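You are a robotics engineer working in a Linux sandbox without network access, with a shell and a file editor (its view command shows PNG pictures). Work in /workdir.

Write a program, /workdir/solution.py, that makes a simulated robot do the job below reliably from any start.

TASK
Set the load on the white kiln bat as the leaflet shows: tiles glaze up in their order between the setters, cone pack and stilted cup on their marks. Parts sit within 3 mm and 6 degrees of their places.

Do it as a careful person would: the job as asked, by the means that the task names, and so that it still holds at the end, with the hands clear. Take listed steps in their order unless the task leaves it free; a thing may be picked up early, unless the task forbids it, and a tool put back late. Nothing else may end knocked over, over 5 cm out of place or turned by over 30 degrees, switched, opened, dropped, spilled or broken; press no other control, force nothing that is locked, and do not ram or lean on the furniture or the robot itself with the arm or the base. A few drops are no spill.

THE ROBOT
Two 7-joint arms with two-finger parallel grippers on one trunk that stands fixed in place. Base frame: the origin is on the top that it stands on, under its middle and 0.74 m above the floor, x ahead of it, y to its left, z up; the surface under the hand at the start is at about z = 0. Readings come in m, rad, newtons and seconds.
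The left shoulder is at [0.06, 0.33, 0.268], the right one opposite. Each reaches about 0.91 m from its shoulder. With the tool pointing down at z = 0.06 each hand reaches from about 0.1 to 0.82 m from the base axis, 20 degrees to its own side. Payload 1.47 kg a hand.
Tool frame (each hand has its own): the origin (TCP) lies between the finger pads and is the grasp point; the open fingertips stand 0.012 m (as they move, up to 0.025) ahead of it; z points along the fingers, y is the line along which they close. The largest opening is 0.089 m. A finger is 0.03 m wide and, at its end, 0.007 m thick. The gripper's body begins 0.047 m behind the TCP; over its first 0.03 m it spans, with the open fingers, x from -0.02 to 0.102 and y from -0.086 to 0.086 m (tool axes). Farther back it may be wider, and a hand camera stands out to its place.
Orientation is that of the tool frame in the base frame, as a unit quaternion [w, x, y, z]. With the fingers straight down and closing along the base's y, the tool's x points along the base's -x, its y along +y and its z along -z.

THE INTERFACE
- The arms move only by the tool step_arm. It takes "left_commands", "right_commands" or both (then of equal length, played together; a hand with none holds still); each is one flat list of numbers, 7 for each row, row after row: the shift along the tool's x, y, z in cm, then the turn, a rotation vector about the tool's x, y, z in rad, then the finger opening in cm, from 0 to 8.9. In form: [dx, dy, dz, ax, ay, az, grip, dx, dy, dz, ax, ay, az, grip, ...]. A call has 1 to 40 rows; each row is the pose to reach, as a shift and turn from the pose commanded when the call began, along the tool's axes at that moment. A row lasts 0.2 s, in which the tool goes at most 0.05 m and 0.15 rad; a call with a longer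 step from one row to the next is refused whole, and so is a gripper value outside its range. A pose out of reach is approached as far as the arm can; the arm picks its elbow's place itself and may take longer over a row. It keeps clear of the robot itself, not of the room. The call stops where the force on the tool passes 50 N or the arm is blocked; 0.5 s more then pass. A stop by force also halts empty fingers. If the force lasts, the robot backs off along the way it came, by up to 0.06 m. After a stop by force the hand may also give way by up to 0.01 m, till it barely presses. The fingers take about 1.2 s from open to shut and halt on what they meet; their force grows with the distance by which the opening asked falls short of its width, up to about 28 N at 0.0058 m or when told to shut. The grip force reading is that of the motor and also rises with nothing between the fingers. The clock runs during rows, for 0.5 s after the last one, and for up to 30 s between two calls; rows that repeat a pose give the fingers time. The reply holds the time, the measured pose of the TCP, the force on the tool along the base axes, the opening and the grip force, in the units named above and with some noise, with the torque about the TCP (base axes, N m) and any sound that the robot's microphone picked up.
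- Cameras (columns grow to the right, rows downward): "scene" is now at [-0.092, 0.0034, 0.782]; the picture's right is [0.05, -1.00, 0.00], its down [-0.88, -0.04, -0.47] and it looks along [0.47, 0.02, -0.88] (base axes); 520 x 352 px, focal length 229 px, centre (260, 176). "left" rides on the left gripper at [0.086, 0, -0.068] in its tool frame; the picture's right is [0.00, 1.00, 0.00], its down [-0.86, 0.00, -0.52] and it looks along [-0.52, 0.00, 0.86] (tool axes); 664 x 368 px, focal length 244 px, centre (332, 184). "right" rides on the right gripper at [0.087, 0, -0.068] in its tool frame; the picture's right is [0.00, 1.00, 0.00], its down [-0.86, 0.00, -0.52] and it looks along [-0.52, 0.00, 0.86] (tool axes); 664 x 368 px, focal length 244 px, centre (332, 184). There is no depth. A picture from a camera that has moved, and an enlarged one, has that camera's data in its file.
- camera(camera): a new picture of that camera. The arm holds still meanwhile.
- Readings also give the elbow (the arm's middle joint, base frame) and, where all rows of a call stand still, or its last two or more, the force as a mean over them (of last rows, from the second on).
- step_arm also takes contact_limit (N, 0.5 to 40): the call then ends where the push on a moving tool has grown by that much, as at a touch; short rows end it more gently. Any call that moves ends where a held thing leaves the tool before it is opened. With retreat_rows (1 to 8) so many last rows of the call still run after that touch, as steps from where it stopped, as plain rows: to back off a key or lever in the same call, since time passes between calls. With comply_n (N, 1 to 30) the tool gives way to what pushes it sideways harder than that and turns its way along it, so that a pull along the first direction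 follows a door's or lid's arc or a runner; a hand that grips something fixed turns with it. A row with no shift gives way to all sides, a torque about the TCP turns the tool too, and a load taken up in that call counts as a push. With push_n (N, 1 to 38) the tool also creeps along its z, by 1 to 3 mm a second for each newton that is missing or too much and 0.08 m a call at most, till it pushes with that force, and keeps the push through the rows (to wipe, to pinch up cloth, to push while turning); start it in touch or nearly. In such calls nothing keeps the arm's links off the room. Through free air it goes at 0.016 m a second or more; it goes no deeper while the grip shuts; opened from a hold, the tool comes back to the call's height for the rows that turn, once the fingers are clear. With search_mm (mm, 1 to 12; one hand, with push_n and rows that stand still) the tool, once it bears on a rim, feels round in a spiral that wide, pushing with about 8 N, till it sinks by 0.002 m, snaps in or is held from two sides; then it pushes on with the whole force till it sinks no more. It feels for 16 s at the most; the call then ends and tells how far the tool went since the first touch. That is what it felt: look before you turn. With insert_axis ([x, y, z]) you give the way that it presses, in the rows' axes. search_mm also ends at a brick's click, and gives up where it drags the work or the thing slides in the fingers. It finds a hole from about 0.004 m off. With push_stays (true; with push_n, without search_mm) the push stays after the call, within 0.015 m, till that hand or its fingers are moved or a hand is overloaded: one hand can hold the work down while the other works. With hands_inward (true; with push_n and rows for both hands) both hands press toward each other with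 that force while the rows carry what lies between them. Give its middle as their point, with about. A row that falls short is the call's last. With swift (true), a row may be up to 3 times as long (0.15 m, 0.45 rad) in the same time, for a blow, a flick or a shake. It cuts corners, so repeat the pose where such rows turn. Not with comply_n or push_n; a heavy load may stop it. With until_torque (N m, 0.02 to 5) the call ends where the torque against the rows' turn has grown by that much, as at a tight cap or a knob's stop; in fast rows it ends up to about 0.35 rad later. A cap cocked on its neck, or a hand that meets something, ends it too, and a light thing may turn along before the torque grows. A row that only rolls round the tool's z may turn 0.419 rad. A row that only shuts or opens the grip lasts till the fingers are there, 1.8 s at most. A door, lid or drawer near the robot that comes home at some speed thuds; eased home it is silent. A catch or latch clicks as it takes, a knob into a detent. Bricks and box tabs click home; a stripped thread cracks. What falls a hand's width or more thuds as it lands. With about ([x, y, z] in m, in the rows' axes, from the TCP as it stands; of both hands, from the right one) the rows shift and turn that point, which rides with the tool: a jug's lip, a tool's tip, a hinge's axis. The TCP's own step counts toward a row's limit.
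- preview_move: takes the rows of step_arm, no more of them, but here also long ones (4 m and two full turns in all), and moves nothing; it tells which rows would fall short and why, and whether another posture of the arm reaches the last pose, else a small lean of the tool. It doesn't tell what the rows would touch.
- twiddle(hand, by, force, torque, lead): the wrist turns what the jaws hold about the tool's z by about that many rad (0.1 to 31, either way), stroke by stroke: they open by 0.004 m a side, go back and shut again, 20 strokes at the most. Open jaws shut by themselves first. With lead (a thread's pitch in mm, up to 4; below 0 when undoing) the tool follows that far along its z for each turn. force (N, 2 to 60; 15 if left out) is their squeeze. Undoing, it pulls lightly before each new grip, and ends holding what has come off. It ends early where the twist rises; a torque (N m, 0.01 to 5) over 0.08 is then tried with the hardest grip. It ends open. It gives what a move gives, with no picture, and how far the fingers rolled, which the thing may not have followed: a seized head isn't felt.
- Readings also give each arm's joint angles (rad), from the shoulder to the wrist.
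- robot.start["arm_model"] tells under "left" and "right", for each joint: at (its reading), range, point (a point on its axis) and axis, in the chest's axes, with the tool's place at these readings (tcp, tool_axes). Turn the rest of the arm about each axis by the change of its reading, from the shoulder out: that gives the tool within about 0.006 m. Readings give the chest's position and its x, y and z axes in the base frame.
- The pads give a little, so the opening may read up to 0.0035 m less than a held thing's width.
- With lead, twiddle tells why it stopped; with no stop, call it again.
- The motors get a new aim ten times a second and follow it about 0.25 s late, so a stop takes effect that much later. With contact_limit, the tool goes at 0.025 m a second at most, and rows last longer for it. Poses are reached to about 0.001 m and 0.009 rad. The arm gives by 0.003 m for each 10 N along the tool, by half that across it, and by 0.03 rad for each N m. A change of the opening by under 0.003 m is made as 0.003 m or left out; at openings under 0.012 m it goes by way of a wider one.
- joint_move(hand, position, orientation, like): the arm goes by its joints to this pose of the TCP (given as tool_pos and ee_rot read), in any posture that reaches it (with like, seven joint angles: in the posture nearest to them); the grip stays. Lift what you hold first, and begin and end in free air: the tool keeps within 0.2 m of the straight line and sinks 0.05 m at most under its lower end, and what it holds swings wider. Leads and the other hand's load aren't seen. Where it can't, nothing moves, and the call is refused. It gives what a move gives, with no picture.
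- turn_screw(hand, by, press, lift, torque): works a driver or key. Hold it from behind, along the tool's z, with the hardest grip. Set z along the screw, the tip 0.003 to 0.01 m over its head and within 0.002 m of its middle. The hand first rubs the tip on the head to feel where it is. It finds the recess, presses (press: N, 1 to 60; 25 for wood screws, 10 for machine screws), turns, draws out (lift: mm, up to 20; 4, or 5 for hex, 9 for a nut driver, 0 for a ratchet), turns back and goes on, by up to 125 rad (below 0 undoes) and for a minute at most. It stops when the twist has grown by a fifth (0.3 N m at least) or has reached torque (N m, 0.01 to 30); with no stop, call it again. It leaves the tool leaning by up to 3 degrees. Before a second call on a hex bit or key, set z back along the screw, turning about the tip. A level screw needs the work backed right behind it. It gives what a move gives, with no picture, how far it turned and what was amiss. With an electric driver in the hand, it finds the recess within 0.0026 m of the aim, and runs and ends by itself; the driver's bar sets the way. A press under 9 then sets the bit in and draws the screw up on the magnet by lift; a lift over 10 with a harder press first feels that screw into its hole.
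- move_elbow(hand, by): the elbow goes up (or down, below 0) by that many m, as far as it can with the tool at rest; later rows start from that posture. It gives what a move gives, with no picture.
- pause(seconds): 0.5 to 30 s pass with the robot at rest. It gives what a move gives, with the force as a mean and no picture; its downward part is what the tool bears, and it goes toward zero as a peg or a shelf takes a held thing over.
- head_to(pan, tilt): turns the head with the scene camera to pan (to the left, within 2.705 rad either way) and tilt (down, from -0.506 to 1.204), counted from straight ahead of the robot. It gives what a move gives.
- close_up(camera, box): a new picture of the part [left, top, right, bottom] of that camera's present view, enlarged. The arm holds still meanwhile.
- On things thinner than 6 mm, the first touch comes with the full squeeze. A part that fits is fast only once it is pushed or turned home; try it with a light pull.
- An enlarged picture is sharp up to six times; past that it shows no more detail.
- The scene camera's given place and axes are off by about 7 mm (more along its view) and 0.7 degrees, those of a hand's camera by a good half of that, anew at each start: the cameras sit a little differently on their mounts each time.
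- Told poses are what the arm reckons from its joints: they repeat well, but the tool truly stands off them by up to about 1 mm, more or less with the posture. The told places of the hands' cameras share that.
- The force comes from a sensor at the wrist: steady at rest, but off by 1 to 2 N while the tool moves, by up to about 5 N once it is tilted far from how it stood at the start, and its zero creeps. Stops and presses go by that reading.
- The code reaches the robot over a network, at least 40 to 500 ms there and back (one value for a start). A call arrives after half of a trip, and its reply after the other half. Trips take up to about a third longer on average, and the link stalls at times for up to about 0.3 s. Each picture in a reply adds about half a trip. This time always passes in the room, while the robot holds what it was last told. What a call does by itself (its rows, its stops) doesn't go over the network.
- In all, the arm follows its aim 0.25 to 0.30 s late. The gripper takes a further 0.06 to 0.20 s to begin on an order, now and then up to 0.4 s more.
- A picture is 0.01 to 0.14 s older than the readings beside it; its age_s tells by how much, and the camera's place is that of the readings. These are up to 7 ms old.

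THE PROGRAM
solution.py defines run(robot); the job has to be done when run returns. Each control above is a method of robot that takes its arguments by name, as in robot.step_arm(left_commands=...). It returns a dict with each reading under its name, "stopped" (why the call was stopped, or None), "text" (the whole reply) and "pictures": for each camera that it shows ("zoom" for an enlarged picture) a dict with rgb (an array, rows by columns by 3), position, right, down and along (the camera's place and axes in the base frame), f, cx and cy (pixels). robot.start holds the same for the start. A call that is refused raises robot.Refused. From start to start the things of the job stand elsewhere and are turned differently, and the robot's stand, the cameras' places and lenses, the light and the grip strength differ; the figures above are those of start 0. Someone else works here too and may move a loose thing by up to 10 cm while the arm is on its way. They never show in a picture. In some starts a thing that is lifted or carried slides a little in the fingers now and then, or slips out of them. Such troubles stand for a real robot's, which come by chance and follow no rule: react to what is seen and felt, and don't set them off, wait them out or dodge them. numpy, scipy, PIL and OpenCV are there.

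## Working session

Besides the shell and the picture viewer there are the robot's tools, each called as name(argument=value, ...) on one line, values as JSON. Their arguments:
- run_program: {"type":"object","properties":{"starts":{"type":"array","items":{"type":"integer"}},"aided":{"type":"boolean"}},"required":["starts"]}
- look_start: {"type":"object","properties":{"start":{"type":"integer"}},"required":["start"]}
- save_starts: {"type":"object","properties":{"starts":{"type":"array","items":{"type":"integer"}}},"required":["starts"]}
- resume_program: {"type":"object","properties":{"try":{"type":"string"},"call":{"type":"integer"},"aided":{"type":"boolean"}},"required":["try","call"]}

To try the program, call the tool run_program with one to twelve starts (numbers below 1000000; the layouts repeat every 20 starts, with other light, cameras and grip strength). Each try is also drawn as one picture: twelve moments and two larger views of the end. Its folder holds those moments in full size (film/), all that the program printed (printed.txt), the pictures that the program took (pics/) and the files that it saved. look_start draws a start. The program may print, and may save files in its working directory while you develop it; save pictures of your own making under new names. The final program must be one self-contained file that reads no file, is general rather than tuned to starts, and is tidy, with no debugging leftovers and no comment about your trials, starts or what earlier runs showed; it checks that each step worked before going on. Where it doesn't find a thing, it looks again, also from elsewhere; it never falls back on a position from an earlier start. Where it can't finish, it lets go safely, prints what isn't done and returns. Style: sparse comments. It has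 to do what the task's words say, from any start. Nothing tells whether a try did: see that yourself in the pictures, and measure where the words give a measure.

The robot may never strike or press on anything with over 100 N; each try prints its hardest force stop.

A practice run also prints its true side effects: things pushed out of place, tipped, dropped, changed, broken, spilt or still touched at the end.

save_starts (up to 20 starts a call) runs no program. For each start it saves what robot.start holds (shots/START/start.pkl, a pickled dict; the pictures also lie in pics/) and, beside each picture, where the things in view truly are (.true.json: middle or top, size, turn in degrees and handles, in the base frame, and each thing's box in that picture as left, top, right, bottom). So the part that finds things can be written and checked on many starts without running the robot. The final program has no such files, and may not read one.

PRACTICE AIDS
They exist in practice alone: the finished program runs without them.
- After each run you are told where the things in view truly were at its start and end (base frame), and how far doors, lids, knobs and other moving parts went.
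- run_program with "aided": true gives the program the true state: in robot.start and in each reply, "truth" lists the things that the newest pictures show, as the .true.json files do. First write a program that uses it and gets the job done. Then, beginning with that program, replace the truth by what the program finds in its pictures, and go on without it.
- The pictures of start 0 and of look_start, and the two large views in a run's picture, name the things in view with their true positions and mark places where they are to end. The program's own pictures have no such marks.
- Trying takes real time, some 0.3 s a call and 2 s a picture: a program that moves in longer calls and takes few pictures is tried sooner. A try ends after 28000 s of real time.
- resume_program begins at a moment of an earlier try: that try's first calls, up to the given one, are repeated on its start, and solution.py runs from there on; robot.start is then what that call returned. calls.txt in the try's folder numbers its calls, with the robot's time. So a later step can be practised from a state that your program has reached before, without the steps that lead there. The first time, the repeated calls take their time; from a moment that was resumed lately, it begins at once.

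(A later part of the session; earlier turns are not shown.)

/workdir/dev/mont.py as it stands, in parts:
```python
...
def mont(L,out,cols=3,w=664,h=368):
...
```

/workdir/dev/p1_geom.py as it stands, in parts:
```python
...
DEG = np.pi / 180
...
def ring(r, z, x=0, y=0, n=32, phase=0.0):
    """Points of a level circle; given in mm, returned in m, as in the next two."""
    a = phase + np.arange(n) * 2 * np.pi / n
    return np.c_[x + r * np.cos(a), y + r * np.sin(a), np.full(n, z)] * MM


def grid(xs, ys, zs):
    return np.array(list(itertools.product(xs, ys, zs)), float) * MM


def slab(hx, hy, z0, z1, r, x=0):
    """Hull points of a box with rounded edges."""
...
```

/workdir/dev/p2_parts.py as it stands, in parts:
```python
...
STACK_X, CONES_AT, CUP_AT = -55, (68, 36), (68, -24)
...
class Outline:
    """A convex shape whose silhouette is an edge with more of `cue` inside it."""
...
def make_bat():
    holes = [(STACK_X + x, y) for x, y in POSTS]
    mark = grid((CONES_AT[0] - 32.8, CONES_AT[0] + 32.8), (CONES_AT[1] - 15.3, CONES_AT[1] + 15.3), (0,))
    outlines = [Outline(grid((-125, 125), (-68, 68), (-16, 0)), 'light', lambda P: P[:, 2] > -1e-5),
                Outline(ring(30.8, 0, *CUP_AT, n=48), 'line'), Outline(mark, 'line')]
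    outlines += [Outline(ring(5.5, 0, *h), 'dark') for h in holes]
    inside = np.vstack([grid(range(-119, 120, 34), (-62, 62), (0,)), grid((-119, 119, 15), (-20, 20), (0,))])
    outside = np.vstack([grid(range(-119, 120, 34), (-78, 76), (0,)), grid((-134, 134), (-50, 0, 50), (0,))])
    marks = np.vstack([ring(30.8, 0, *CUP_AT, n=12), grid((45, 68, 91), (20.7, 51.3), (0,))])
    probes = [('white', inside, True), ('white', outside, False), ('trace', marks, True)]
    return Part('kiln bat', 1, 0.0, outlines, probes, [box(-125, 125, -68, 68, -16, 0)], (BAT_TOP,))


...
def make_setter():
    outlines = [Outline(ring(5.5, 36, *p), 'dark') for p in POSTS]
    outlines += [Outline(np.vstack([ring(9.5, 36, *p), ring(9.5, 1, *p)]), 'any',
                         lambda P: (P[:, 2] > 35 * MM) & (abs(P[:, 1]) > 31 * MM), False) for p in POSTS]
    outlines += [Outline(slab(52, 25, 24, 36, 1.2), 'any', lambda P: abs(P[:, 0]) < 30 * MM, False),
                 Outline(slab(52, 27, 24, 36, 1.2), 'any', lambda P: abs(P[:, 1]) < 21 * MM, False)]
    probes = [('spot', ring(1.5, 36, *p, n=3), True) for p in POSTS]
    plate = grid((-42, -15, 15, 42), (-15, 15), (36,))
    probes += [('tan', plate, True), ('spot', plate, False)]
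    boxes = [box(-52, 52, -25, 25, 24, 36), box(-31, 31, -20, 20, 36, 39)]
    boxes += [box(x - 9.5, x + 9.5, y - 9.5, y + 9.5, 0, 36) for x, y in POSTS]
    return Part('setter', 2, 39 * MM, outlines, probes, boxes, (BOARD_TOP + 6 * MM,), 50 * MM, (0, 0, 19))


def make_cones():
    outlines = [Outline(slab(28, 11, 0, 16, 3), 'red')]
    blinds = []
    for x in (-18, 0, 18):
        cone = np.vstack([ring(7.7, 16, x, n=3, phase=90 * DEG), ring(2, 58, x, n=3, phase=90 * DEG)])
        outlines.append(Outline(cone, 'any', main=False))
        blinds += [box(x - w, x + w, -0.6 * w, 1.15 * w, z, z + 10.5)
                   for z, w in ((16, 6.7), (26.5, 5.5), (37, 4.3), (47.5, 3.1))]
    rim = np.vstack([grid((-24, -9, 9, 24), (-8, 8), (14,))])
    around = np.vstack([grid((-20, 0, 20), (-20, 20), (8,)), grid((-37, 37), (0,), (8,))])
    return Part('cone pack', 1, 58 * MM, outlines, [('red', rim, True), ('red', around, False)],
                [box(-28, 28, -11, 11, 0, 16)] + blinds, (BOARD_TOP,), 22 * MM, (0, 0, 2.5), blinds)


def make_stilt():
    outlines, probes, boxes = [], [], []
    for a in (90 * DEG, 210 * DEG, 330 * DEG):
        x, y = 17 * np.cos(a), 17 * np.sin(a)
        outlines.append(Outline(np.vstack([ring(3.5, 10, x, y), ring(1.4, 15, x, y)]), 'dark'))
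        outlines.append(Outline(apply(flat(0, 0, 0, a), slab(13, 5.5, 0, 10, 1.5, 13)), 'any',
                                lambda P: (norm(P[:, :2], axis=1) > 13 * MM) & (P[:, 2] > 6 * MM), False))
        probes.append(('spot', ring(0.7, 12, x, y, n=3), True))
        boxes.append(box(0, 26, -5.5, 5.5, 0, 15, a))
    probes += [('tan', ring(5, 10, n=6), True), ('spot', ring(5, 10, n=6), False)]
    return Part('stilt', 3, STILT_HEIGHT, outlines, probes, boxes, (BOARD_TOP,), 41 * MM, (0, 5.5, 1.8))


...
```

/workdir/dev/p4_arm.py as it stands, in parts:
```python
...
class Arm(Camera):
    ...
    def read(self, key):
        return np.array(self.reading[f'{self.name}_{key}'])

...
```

View /workdir/start0/pics/000_scene.png

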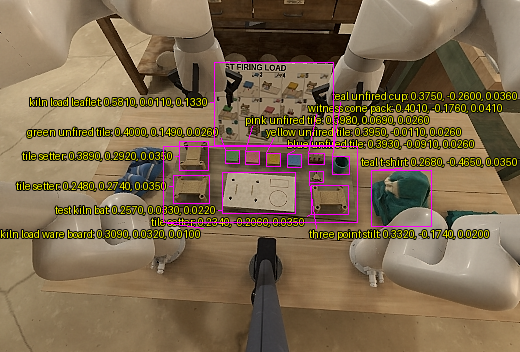

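View /workdir/runs/003_start0/pics/003_zoom.png

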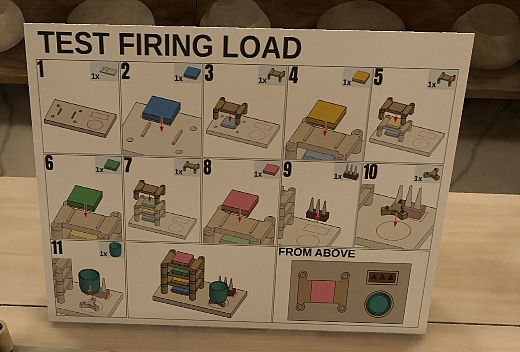

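```bash
cd /workdir; cat dev/mont.py; cat dev/kin.py; head -c 3500 lay.txt; ls shots/0 shots/0/pics; python3 -c "
import json;d=json.load(open('shots/0/pics/000_scene.true.json')) if __import__('os').path.exists('shots/0/pics/000_scene.true.json') else None
print(json.dumps(d)[:3000])"
```

```text
import pickle,sys,numpy as np
from PIL import Image,ImageDraw
def mont(L,out,cols=3,w=664,h=368):
    rows=(len(L)+cols-1)//cols
    W=Image.new('RGB',(w*cols,h*rows))
    for i,(tag,a) in enumerate(L):
        im=Image.fromarray(np.asarray(a).astype('uint8')); s=min(w/im.width,h/im.height)
        im=im.resize((int(im.width*s),int(im.height*s)),Image.LANCZOS)
        ImageDraw.Draw(im).text((3,3),tag,fill=(255,255,0))
        W.paste(im,((i%cols)*w,(i//cols)*h))
    W.save(out)
if __name__=='__main__':
    L=pickle.load(open(sys.argv[1],'rb'))
    a,b=int(sys.argv[2]),int(sys.argv[3]); cols=int(sys.argv[4]) if len(sys.argv)>4 else 3
    w=1992//cols
    mont([(f"{i} {l['tag']}",l['pic']['rgb']) for i,l in enumerate(L)][a:b],'pics/m.png',cols,w,int(w*368/664) if len(sys.argv)<6 else int(sys.argv[5]))
import numpy as np, pickle
from scipy.spatial.transform import Rotation as Ro
def rot(v):
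    t=np.linalg.norm(v)
    if t<1e-12: return np.eye(3)
    k=np.asarray(v)/t; K=np.array([[0,-k[2],k[1]],[k[2],0,-k[0]],[-k[1],k[0],0]])
    return np.eye(3)+np.sin(t)*K+(1-np.cos(t))*K@K
class Chain:
    def __init__(s,start,h):
        m=start['arm_model'][h]; c=np.array(start['chest position'])
        s.at=np.array(m['at']); s.lim=np.array(m['range']); s.pt=np.array(m['point'])+c
        s.ax=np.array(m['axis']); s.ax/=np.linalg.norm(s.ax,axis=1)[:,None]
        s.tcp=np.array(m['tcp'])+c; s.R=np.array(m['tool_axes']).T
    def fk(s,q):
        R=np.eye(3); t=np.zeros(3); P=[];A=[]
        for i in range(7):
            P.append(R@s.pt[i]+t); A.append(R@s.ax[i])
            Q=rot(s.ax[i]*(q[i]-s.at[i])); t=t+R@(s.pt[i]-Q@s.pt[i]); R=R@Q
        return R@s.tcp+t,R@s.R,np.array(P),np.array(A)
if __name__=='__main__':
    np.set_printoptions(precision=3,suppress=True)
    for st in (0,10,18):
      d=pickle.load(open(f'shots/{st}/start.pkl','rb'))
      for h in('left','right'):
        c=Chain(d,h); print(st,h,c.at, d[h+'_ee_rot'])
        if st==0:
          for q in ([0]*7,[0,0,0,1.57,0,1.57,0],[0.5,0,0,1.57,0,1.57,0],[0,0.3,0,1.57,0,1.57,0.3]):
            p,R,P,A=c.fk(np.array(q)); print(h,q,p,R.round(2).tolist(),P.round(3).tolist())
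--- 0
   test kiln bat [0.257, 0.033, 0.022] [0.25, 0.136, 0.019] -92.0 0 [0.012, 0.031]
   blue unfired tile [0.393, -0.091, 0.026] [0.05, 0.05, 0.012] -92.0 0 [0.02, 0.032]
   tile setter [0.248, 0.274, 0.035] [0.109, 0.091, 0.045] -88.0 0 [0.012, 0.057]
   yellow unfired tile [0.395, -0.011, 0.026] [0.05, 0.05, 0.012] -92.0 0 [0.02, 0.032]
   tile setter [0.389, 0.292, 0.035] [0.109, 0.091, 0.045] -177.0 0 [0.012, 0.057]
   green unfired tile [0.4, 0.149, 0.026] [0.05, 0.05, 0.012] -92.0 0 [0.02, 0.032]
   tile setter [0.234, -0.206, 0.035] [0.109, 0.091, 0.045] -87.0 0 [0.012, 0.057]
   pink unfired tile [0.398, 0.069, 0.026] [0.05, 0.05, 0.012] -92.0 0 [0.02, 0.032]
   witness cone pack [0.401, -0.176, 0.041] [0.056, 0.022, 0.058] -92.0 0 [0.012, 0.07]
   three point stilt [0.332, -0.174, 0.02] [0.051, 0.044, 0.015] -92.0 0 [0.012, 0.027]
   teal unfired cup [0.375, -0.26, 0.036] [0.054, 0.051, 0.048] -92.0 0 [0.012, 0.06]
   kiln load ware board [0.309, 0.032, 0.01] [0.68, 0.26, 0.02] -92.0 0 [0.0, 0.02]
   kiln load leaflet [0.581, 0.011, 0.133] [0.42, 0.193, 0.265] -89.0 0 [0.0, 0.265]
   teal t-shirt [0.268, -0.465, 0.035] None None None None
--- 1
   test kiln bat [0.249, 0.021, 0.022] [0.25, 0.136, 0.019] -84.0 0 [0.012, 0.031]
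   blue unfired tile [0.401, -0.083, 0.026] [0.05, 0.05, 0.012] -84.0 0 [0.02, 0.032]
   tile setter [0.208, 0.258, 0.035] [0.109, 0.091, 0.045] -80.0 0 [0.012, 0.057]
   yellow unfired tile [0.393, -0.004, 0.026] [0.05, 0.05, 0.012] -84.0 0 [0.02, 0.032]
   tile setter [0.336, 0.282, 0.035] [0.109, 0.091, 0.045] -90.0 0 [0.012, 0.057]
   green unfired tile [0.376, 0.155, 0.026] [0.05, 0.05, 0.012] -84.0 0 [0.02, 0.032]
   tile setter [0.259, -0.219, 0.035] [0.109, 0.091, 0.045] -79.0 0 [0.012, 0.057]
   pink unfired tile [0.384, 0.076, 0.026] [0.05, 0.05, 0.012] -84.0 0 [0.02, 0.032]
   witness cone pack [0.421, -0.167, 0.041] [0.056, 0.022, 0.058] -84.0 0 [0.012, 0.07]
   three point stilt [0.352, -0.174, 0.02] [0.051, 0.044, 0.015] -84.0 0 [0.012, 0.027]
   teal unfired cup [0.407, -0.254, 0.036] [0.054, 0.051, 0.048] -84.0 0 [0.012, 0.06]
   kiln load leaflet [0.59, 0.046, 0.133] [0.42, 0.193, 0.265] -91.0 0 [0.0, 0.265]
   kiln load ware board [0.301, 0.027, 0.01] [0.68, 0.26, 0.02] -84.0 0 [0.0, 0.02]
   teal t-shirt [0.268, -0.465, 0.035] None None None None
--- 2
   test kiln bat [0.312, 0.121, 0.022] [0.25, 0.136, 0.019] -90.0 0 [0.012, 0.031]
   blue unfired tile [0.452, 0.002, 0.026] [0.05, 0.05, 0.012] -90.0 0 [0.02, 0.032]
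   tile setter [0.294, 0.361, 0.035] [0.109, 0.091, 0.045] -86.0 0 [0.012, 0.057]
   yellow unfired tile [0.452, 0.082, 0.026] [0.05, 0.05, 0.012] -90.0 0 [0.02, 0.032]
   tile setter [0.424, 0.372, 0.035] [0.109, 0.091, 0.045] -96.0 0 [0.012, 0.057]
   green unfired tile [0.451, 0.242, 0.026] [0.05, 0.05, 0.012] -90.0 0 [0.02, 0.032]
   tile setter [0.297, -0.119, 0.035] [0.109, 0.091, 0.045] -85.0 0 [0.012, 0.057]
   pink unfired tile [0.451, 0.162, 0.026] [0.05, 0.05, 0.012] -90.0 0 [0.02, 0.032]
   witness cone pack [0.463, -0.083, 0.041] [0.056, 0.022, 0.058] -90.0 0 [0.012, 0.07]
   three point stilt [0.396, -0.085, 0.02] [0.051, 0.044, 0.015] 60.0 0 [0.012, 0.027]
   teal unfired cup [0.437, -0.186, 0.036] [0.054, 0.051, 0.048] 8.0 0 [0.012, 0.06]
   kiln load ware board [0.364, 0.121, 0.01] [0.68, 0.26, 0.02] -90.0 0 [0.0, 0.02]
   kiln load leaflet [0.637, 0.158, 0.133] [0.42, 0.193, 0.265] -92.0 0 [0.0, 0.265]
   teal t-shirt [0.318, -0.365, 0.035] None None Noshots/0:
pics
start.pkl

shots/0/pics:
000_left.json
000_left.png
000_left.true.json
000_right.json
000_right.png
000_right.true.json
000_scene.json
000_scene.png
000_scene.true.json
{"time_s": 0.0, "things": [{"name": "test kiln bat", "centre": [0.257, 0.033, 0.022], "size": [0.25, 0.136, 0.019], "yaw": -92.0, "tilt": 0, "foot_top_z": [0.012, 0.031], "box": [222, 172, 295, 213]}, {"name": "blue unfired tile", "centre": [0.393, -0.091, 0.026], "size": [0.05, 0.05, 0.012], "yaw": -92.0, "tilt": 0, "foot_top_z": [0.02, 0.032], "box": [287, 154, 301, 167]}, {"name": "tile setter", "centre": [0.248, 0.274, 0.035], "size": [0.109, 0.091, 0.045], "yaw": -88.0, "tilt": 0, "foot_top_z": [0.012, 0.057], "box": [173, 175, 209, 203]}, {"name": "yellow unfired tile", "centre": [0.395, -0.011, 0.026], "size": [0.05, 0.05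, 0.012], "yaw": -92.0, "tilt": 0, "foot_top_z": [0.02, 0.032], "box": [266, 153, 280, 166]}, {"name": "tile setter", "centre": [0.389, 0.292, 0.035], "size": [0.109, 0.091, 0.045], "yaw": -177.0, "tilt": 0, "foot_top_z": [0.012, 0.057], "box": [179, 141, 208, 170]}, {"name": "green unfired tile", "centre": [0.4, 0.149, 0.026], "size": [0.05, 0.05, 0.012], "yaw": -92.0, "tilt": 0, "foot_top_z": [0.02, 0.032], "box": [225, 150, 239, 163]}, {"name": "tile setter", "centre": [0.234, -0.206, 0.035], "size": [0.109, 0.091, 0.045], "yaw": -87.0, "tilt": 0, "foot_top_z": [0.012, 0.057], "box": [311, 185, 348, 214]}, {"name": "pink unfired tile", "centre": [0.398, 0.069, 0.026], "size": [0.05, 0.05, 0.012], "yaw": -92.0, "tilt": 0, "foot_top_z": [0.02, 0.032], "box": [245, 151, 259, 164]}, {"name": "witness cone pack", "centre": [0.401, -0.176, 0.041], "size": [0.056, 0.022, 0.058], "yaw": -92.0, "tilt": 0, "foot_top_z": [0.012, 0.07], "box": [308, 153, 324, 164]}, {"name": "three point stilt", "centre": [0.332, -0.174, 0.02], "size": [0.051, 0.044, 0.015], "yaw": -92.0, "tilt": 0, "foot_top_z": [0.012, 0.027], "box": [309, 171, 323, 182]}, {"name": "teal unfired cup", "centre": [0.375, -0.26, 0.036], "size": [0.054, 0.051, 0.048], "yaw": -92.0, "tilt": 0, "foot_top_z": [0.012, 0.06], "box": [332, 156, 349, 174]}, {"name": "kiln load ware board", "centre": [0.309, 0.032, 0.01], "size": [0.68, 0.26, 0.02], "yaw": -92.0, "tilt": 0, "foot_top_z": [0.0, 0.02], "box": [163, 146, 357, 222]}, {"name": "kiln load leaflet", "centre": [0.581, 0.011, 0.133], "size": [0.42, 0.193, 0.265], "yaw": -89.0, "tilt": 0, "foot_top_z": [0.0, 0.265], "box": [214, 62, 333, 145]}, {"name": "teal t-shirt", "centre": [0.268, -0.465, 0.035], "corners": [[0.159, -0.396, 0.003], [0.278, -0.578, 0.01], [0.376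, -0.524, 0.004], [0.29, -0.375, 0.012]], "top_z": 0.129, "own_corners": [[0.188, -0.459, 0.002], [0.267, -0.439, 0.001], [0.286, -0.563, 0.001], [0.208, -0.392, 0.003]], "lies_open": 0.18, "neck": [0.361, -0.517, 0.002], "box": [371, 170, 431, 226]}]}
```

```bash
cd /workdir; cat > dev/t4.py <<'E'
exec(open('/workdir/dev/dbg.py').read())
for s in range(20):
    d=json.load(open(f'shots/{s}/pics/000_scene.true.json'))['things']
    out=[]
    for t in d:
        n=t['name']
        k={'test kiln bat':'BAT','tile setter':'S','witness cone pack':'cone','three point stilt':'st','teal unfired cup':'cup','kiln load leaflet':'L','blue unfired tile':'b','green unfired tile':'g'}.get(n)
        if k: out.append(f"{k}({t['centre'][0]*1e3:.0f},{t['centre'][1]*1e3:.0f},{t['yaw']:.0f})")
        elif 'unfired' not in n and 'board' not in n: out.append(f"[{n[-5:]} {t['centre'][0]*1e3:.0f},{t['centre'][1]*1e3:.0f}]")
    print(s,' '.join(out))
E
python3 dev/t4.py; python3 -c "
import pickle
d=pickle.load(open('shots/0/start.pkl','rb')); print(d.keys()); print(d['arm_model']['left']['range'])
for s in range(20):
    d=pickle.load(open(f'shots/{s}/start.pkl','rb')); print(s,d['left_tool_pos'],d['right_tool_pos'],d['head pan, tilt'],d['chest position'],d['pictures']['scene']['f'],d['pictures']['left']['f'])
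"
```

```text
0 BAT(257,33,-92) b(393,-91,-92) S(248,274,-88) S(389,292,-177) g(400,149,-92) S(234,-206,-87) cone(401,-176,-92) st(332,-174,-92) cup(375,-260,-92) L(581,11,-89) [shirt 268,-465]
1 BAT(249,21,-84) b(401,-83,-84) S(208,258,-80) S(336,282,-90) g(376,155,-84) S(259,-219,-79) cone(421,-167,-84) st(352,-174,-84) cup(407,-254,-84) L(590,46,-91) [shirt 268,-465]
2 BAT(312,121,-90) b(452,2,-90) S(294,361,-86) S(424,372,-96) g(451,242,-90) S(297,-119,-85) cone(463,-83,-90) st(396,-85,60) cup(437,-186,8) L(637,158,-92) [shirt 318,-365]
3 BAT(301,21,-91) b(439,-101,-91) S(289,261,-87) S(429,310,24) g(443,139,-91) S(282,-218,-86) cone(443,-171,-78) st(379,-185,-91) cup(424,-271,-91) L(625,18,-92) [shirt 318,-465] [towel 377,491]
4 BAT(298,-25,-90) b(438,-145,-90) S(282,215,-86) S(412,225,-96) g(438,95,-90) S(269,-258,-27) cone(466,-222,-173) st(379,-230,-90) cup(425,-315,-90) L(627,-96,-86) [shirt 318,-515] [towel 377,441]
5 BAT(307,130,-92) b(442,5,-92) S(301,371,-88) S(452,418,-15) g(452,245,-92) S(282,-109,-87) cone(449,-80,-92) st(380,-78,-92) cup(423,-164,-92) L(627,88,-89)
6 BAT(298,25,-90) b(438,-95,-90) S(267,262,-72) S(415,248,-23) g(438,145,-90) S(282,-215,-85) cone(448,-180,-90) st(379,-180,-90) cup(425,-265,-90) L(617,25,-87) [towel 377,491] [shirt 318,-465]
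7 BAT(234,31,-89) b(377,-85,-89) S(198,282,82) S(342,284,-95) g(371,155,-89) S(224,-209,-84) cone(389,-170,-89) st(321,-172,-89) cup(368,-256,-89) L(569,-22,-91) [shirt 268,-465]
8 BAT(299,18,-93) b(433,-108,-93) S(294,259,-89) S(428,297,13) g(444,132,-93) S(272,-221,-88) cone(439,-194,-93) st(370,-190,-93) cup(401,-291,128) L(638,15,-90)
9 BAT(258,31,-88) b(403,-83,-88) S(224,236,27) S(363,285,-94) g(394,156,-88) S(251,-209,-83) cone(416,-168,-88) st(347,-170,-88) cup(388,-264,152) L(581,-40,-93) [shirt 268,-465]
10 BAT(290,-34,-89) b(432,-151,-89) S(270,206,-85) S(400,218,-95) g(428,88,-89) S(278,-274,-84) cone(444,-236,-89) st(375,-238,-89) cup(422,-322,-89) [shirt 318,-515] [shirt 155,-768] [shirt 163,-763] L(624,-80,-85)
11 BAT(242,18,-89) b(384,-100,-89) S(222,258,-85) S(351,270,-95) g(380,140,-89) S(230,-222,-84) cone(396,-184,-89) st(327,-186,-89) cup(374,-270,-89) L(561,59,-89) [shirt 268,-465] [towel 327,491]
12 BAT(258,-24,-88) b(402,-139,-88) S(233,215,-84) S(374,262,165) g(393,101,-88) S(250,-265,-83) cone(415,-224,-88) st(346,-226,-88) cup(395,-309,-88) L(580,-107,-90) [shirt 268,-515]
13 BAT(305,134,-88) b(448,18,-88) S(283,374,-84) S(422,369,-141) g(442,258,-88) S(295,-106,-83) cone(460,-67,-88) st(391,-69,-88) cup(439,-171,-133) L(631,110,-88) [shirt 318,-365]
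14 BAT(282,135,116) b(439,11,-89) S(277,368,-85) S(398,423,79) g(435,251,-89) S(286,-112,-84) cone(451,-74,-89) st(382,-75,-89) cup(429,-159,-89) L(631,131,-86)
15 BAT(248,30,-89) b(390,-88,-89) S(227,269,-85) S(357,282,-95) g(386,152,-89) S(237,-211,-84) cone(402,-172,-89) st(333,-174,-89) cup(381,-258,-89) L(584,116,-87) [shirt 268,-465]
16 BAT(285,35,-86) b(434,-74,-86) S(247,250,136) S(379,293,-92) g(415,165,-86) S(288,-206,-81) cone(450,-158,-86) st(382,-163,-86) cup(434,-245,-86) L(617,26,-87) [shirt 318,-465]
17 BAT(250,15,-91) b(387,-108,-91) S(238,255,-87) S(380,304,20) g(392,132,-91) S(229,-225,-86) cone(393,-175,-5) st(327,-192,-91) cup(388,-286,44) L(554,-2,-91) [shirt 268,-465] [towel 327,491]
18 BAT(233,120,-88) b(377,5,-88) S(208,359,-84) S(338,414,27) g(368,245,-88) S(225,-121,-83) cone(390,-80,-88) st(321,-82,-88) cup(382,-166,-82) L(576,212,-88) [towel 327,591]
19 BAT(290,21,-87) b(436,-91,-87) S(260,259,-83) S(389,277,-93) g(423,149,-87) S(287,-220,-82) cone(471,-178,132) st(382,-179,-87) cup(433,-262,-87) L(626,23,-87) [shirt 318,-465]
dict_keys(['stopped', 'text', 'time_s', 'left_tool_pos', 'left_ee_rot', 'left_force', 'left_wrist_torque', 'left_finger_gap', 'left_grasp_force', 'left_joint angles', 'left_elbow', 'right_tool_pos', 'right_ee_rot', 'right_force', 'right_wrist_torque', 'right_finger_gap', 'right_grasp_force', 'right_joint angles', 'right_elbow', 'chest position', 'chest axes', 'head pan, tilt', 'pictures', 'arm_model'])
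[[-3.05433, 3.05433], [-2.02458, 2.05949], [-3.05433, 3.05433], [-0.05236, 3.15905], [-3.05433, 3.05433], [-1.65806, 3.10669], [-3.05433, 3.05433]]
0 [0.357, 0.1611, 0.3519] [0.3505, -0.1747, 0.3256] [0.049, 1.084] [0.0001, -0.0, 0.268] 229.0 244.2
1 [0.3589, 0.1569, 0.3391] [0.3443, -0.1867, 0.3613] [-0.052, 1.096] [-0.0, -0.0001, 0.2681] 261.8 244.2
2 [0.3806, 0.2627, 0.3532] [0.4576, -0.0694, 0.2567] [0.148, 1.04] [0.0001, 0.0, 0.2681] 207.1 244.2
3 [0.4319, 0.1665, 0.2994] [0.4101, -0.2145, 0.2709] [0.157, 1.044] [0.0001, -0.0, 0.268] 223.2 244.2
4 [0.376, 0.1088, 0.3132] [0.4966, -0.3159, 0.2542] [0.054, 1.079] [-0.0003, 0.0, 0.268] 194.3 244.2
5 [0.3538, 0.2989, 0.3605] [0.4616, -0.0299, 0.3299] [0.243, 1.021] [0.0, -0.0001, 0.268] 198.0 244.2
6 [0.4149, 0.2042, 0.2792] [0.3557, -0.1634, 0.3405] [0.18, 1.058] [-0.0, -0.0, 0.268] 210.7 244.2
7 [0.3602, 0.1546, 0.36] [0.3436, -0.1867, 0.3434] [-0.035, 1.035] [-0.0, 0.0001, 0.2681] 217.0 244.2
8 [0.4477, 0.1183, 0.2801] [0.3679, -0.1339, 0.348] [-0.042, 1.054] [0.0001, 0.0001, 0.2681] 217.8 244.2
9 [0.3584, 0.1576, 0.3335] [0.346, -0.1829, 0.3487] [-0.014, 1.105] [0.0001, -0.0, 0.2681] 256.8 244.2
10 [0.3881, 0.0518, 0.3531] [0.2949, -0.655, 0.2787] [0.049, 1.054] [-0.0, 0.0, 0.268] 214.0 244.2
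11 [0.4342, 0.1594, 0.2779] [0.3425, -0.1892, 0.3354] [0.162, 1.108] [-0.0002, -0.0, 0.2678] 210.0 244.2
12 [0.3876, 0.0545, 0.3297] [0.4116, -0.2114, 0.254] [-0.042, 1.091] [0.0, 0.0001, 0.2679] 200.1 244.2
13 [0.3831, 0.2597, 0.3401] [0.3859, -0.0641, 0.3508] [0.147, 1.021] [0.0, -0.0, 0.268] 246.7 244.2
14 [0.3841, 0.2585, 0.3375] [0.4608, -0.0428, 0.3385] [0.253, 1.044] [-0.0, -0.0002, 0.268] 217.1 244.2
15 [0.4436, 0.1325, 0.2666] [0.4067, -0.2195, 0.3074] [0.166, 1.103] [-0.0001, -0.0, 0.268] 267.0 244.2
16 [0.3608, 0.1531, 0.3417] [0.4397, -0.1446, 0.2685] [0.091, 1.059] [-0.0001, -0.0001, 0.2678] 197.7 244.2
17 [0.4215, 0.1917, 0.2721] [0.4062, -0.2225, 0.3113] [-0.033, 1.089] [-0.0, -0.0, 0.2679] 207.7 244.2
18 [0.3997, 0.399, 0.3134] [0.4617, -0.0294, 0.3369] [0.332, 1.084] [-0.0001, -0.0001, 0.2681] 250.2 244.2
19 [0.3634, 0.1457, 0.3572] [0.4125, -0.2094, 0.3182] [-0.042, 1.052] [-0.0002, 0.0001, 0.268] 209.6 244.2
```

```bash
cd /workdir; python3 - <<'E'
exec(open('/workdir/dev/dbg.py').read())
L=[]
for s in (18,7,4):
    D=pickle.load(open(f'runs/006_start{s}/log.pkl','rb'))
    for l in D['log']:
        if l['tag'].startswith('scene'): L.append((f"{s} {l['tag']} f={l['pic']['f']:.0f}",l['pic']['rgb']))
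mont(L,'pics/m.png',4,500,338)
E
```

```text
(no output)
```

View /workdir/pics/m.png

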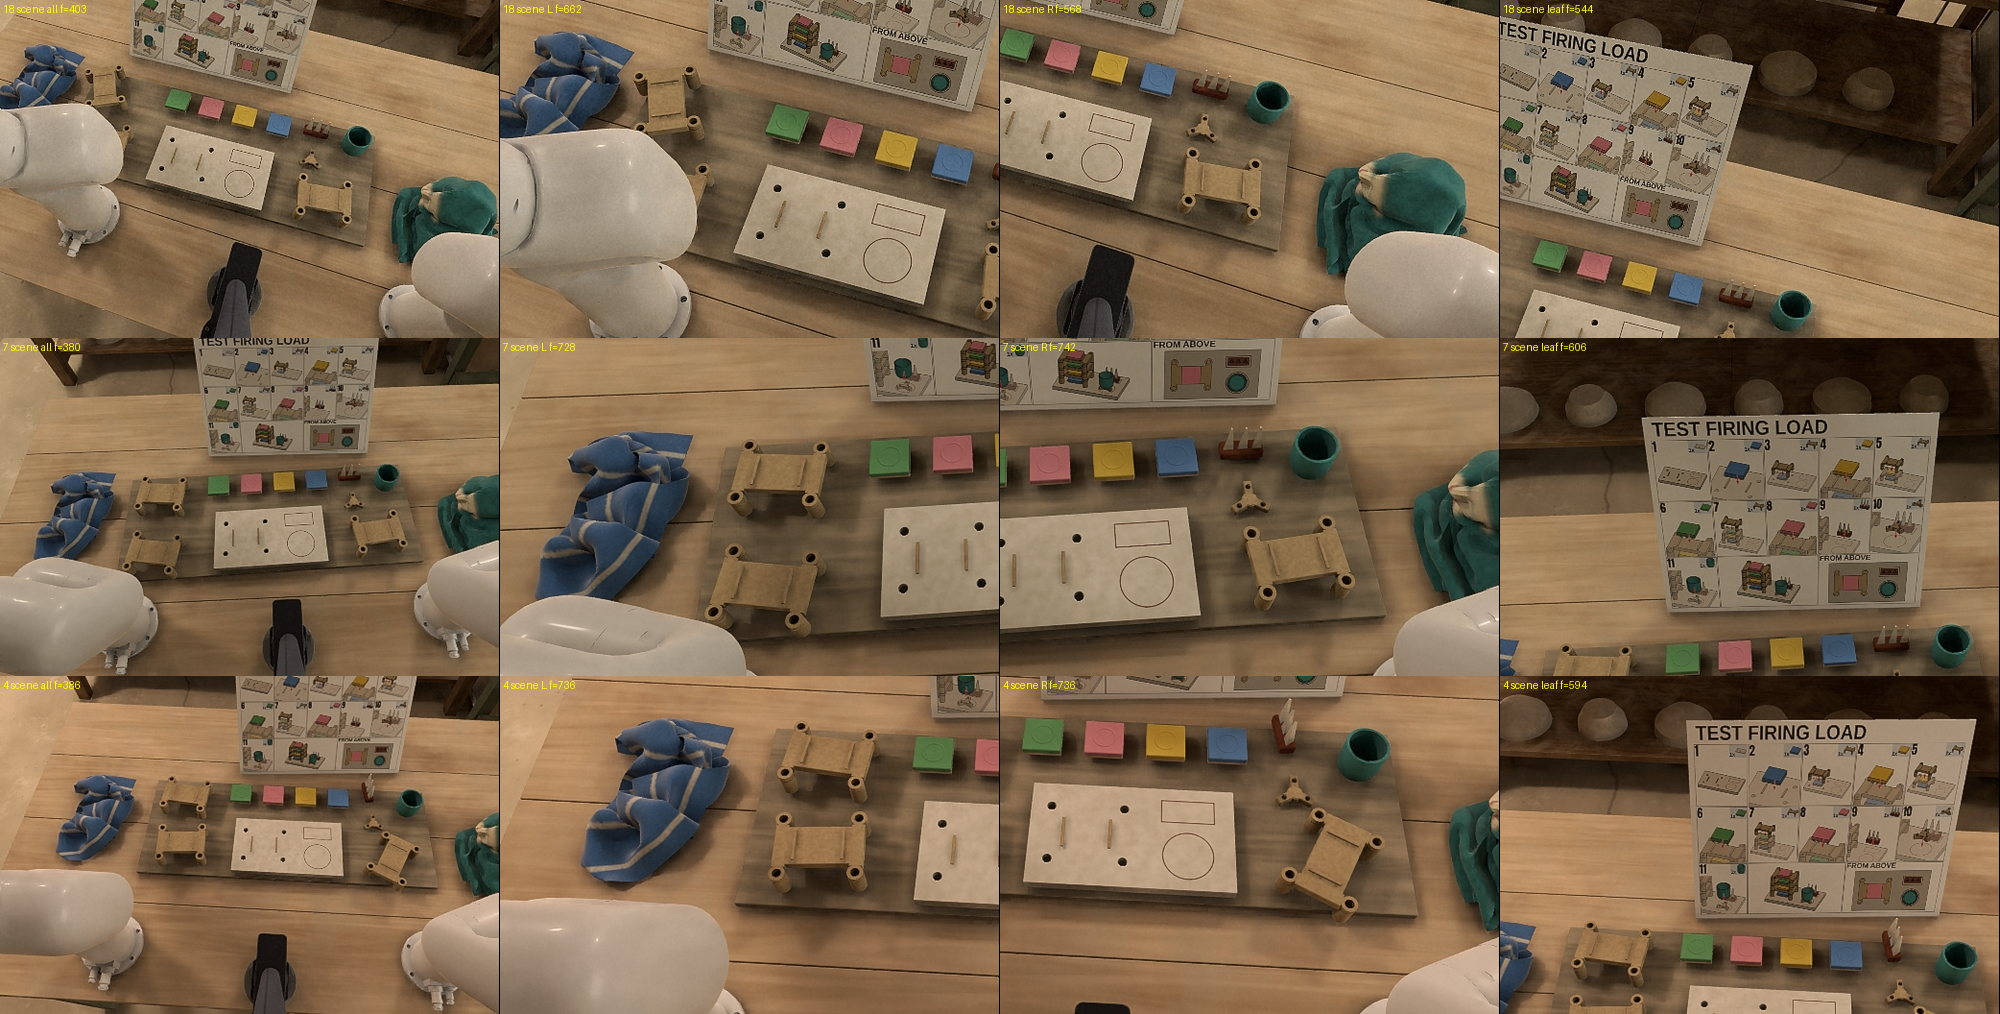

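```bash
cd /workdir; python3 - <<'E'
import re
s=open('dev/p2_parts.py').read()
s=s.replace("mark = grid((CONES_AT[0] - 32.8, CONES_AT[0] + 32.8), (CONES_AT[1] - 15.3, CONES_AT[1] + 15.3), (0,))","mark = grid((CONES_AT[0] - 32.65, CONES_AT[0] + 32.65), (CONES_AT[1] - 15.1, CONES_AT[1] + 15.1), (0,))")
s=s.replace("Outline(ring(30.8, 0, *CUP_AT, n=48), 'line')","Outline(ring(30.65, 0, *CUP_AT, n=48), 'line')")
s=s.replace("Outline(slab(52, 25, 24, 36, 1.2), 'any'","Outline(slab(52, 24.9, 25, 36, 1.2), 'any'").replace("Outline(slab(52, 27, 24, 36, 1.2), 'any'","Outline(slab(52.8, 27, 25, 36, 1.2), 'any'")
s=s.replace("slab(28, 11, 0, 16, 3)","slab(27.8, 11, 0, 16, 3.5)").replace("ring(7.7, 16, x, n=3, phase=90 * DEG), ring(2, 58","ring(8, 16, x, n=3, phase=90 * DEG), ring(1.7, 58")
s=s.replace("ring(3.5, 10, x, y), ring(1.4, 15, x, y)","ring(3.35, 10, x, y), ring(1.25, 15, x, y)").replace("slab(13, 5.5, 0, 10, 1.5, 13)","slab(12.8, 5.35, 0, 10, 1.5, 12.8)")
open('dev/p2_parts.py','w').write(s)
E
cat > dev/t5.py <<'E'
exec(open('/workdir/dev/dbg.py').read())
class A: pass
L=[]
for s in (18,7,4):
    D=pickle.load(open(f'runs/006_start{s}/log.pkl','rb'))
    for l in D['log']:
        if 'cup' in l['tag']: L.append((str(s),l['pic']['rgb']))
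D=pickle.load(open('runs/005_start0/log.pkl','rb'))
D=D if isinstance(D,list) else D['log']
print([l['tag'] for l in D], D[0].keys())
for l in D:
    if 'held' in l['tag']: L.append((l['tag'],l['pic']['rgb']))
mont(L,'pics/m.png',3)
E
python3 dev/t5.py
```

```text
['grip side', 'grip open', 'grip 45', 'tile pre', 'tile held', 'tile a', 'tile b', 'tile c', 'setter pre', 'setter held', 'setter a', 'setter b', 'setter c', 'cone pre', 'cone held', 'cone a', 'cone b', 'cone c', 'stilt pre', 'stilt held', 'stilt a', 'stilt b', 'stilt c', 'cup pre', 'cup held', 'cup a', 'cup b', 'cup c'] dict_keys(['tag', 'hand', 'pic', 'truth', 'read'])
```

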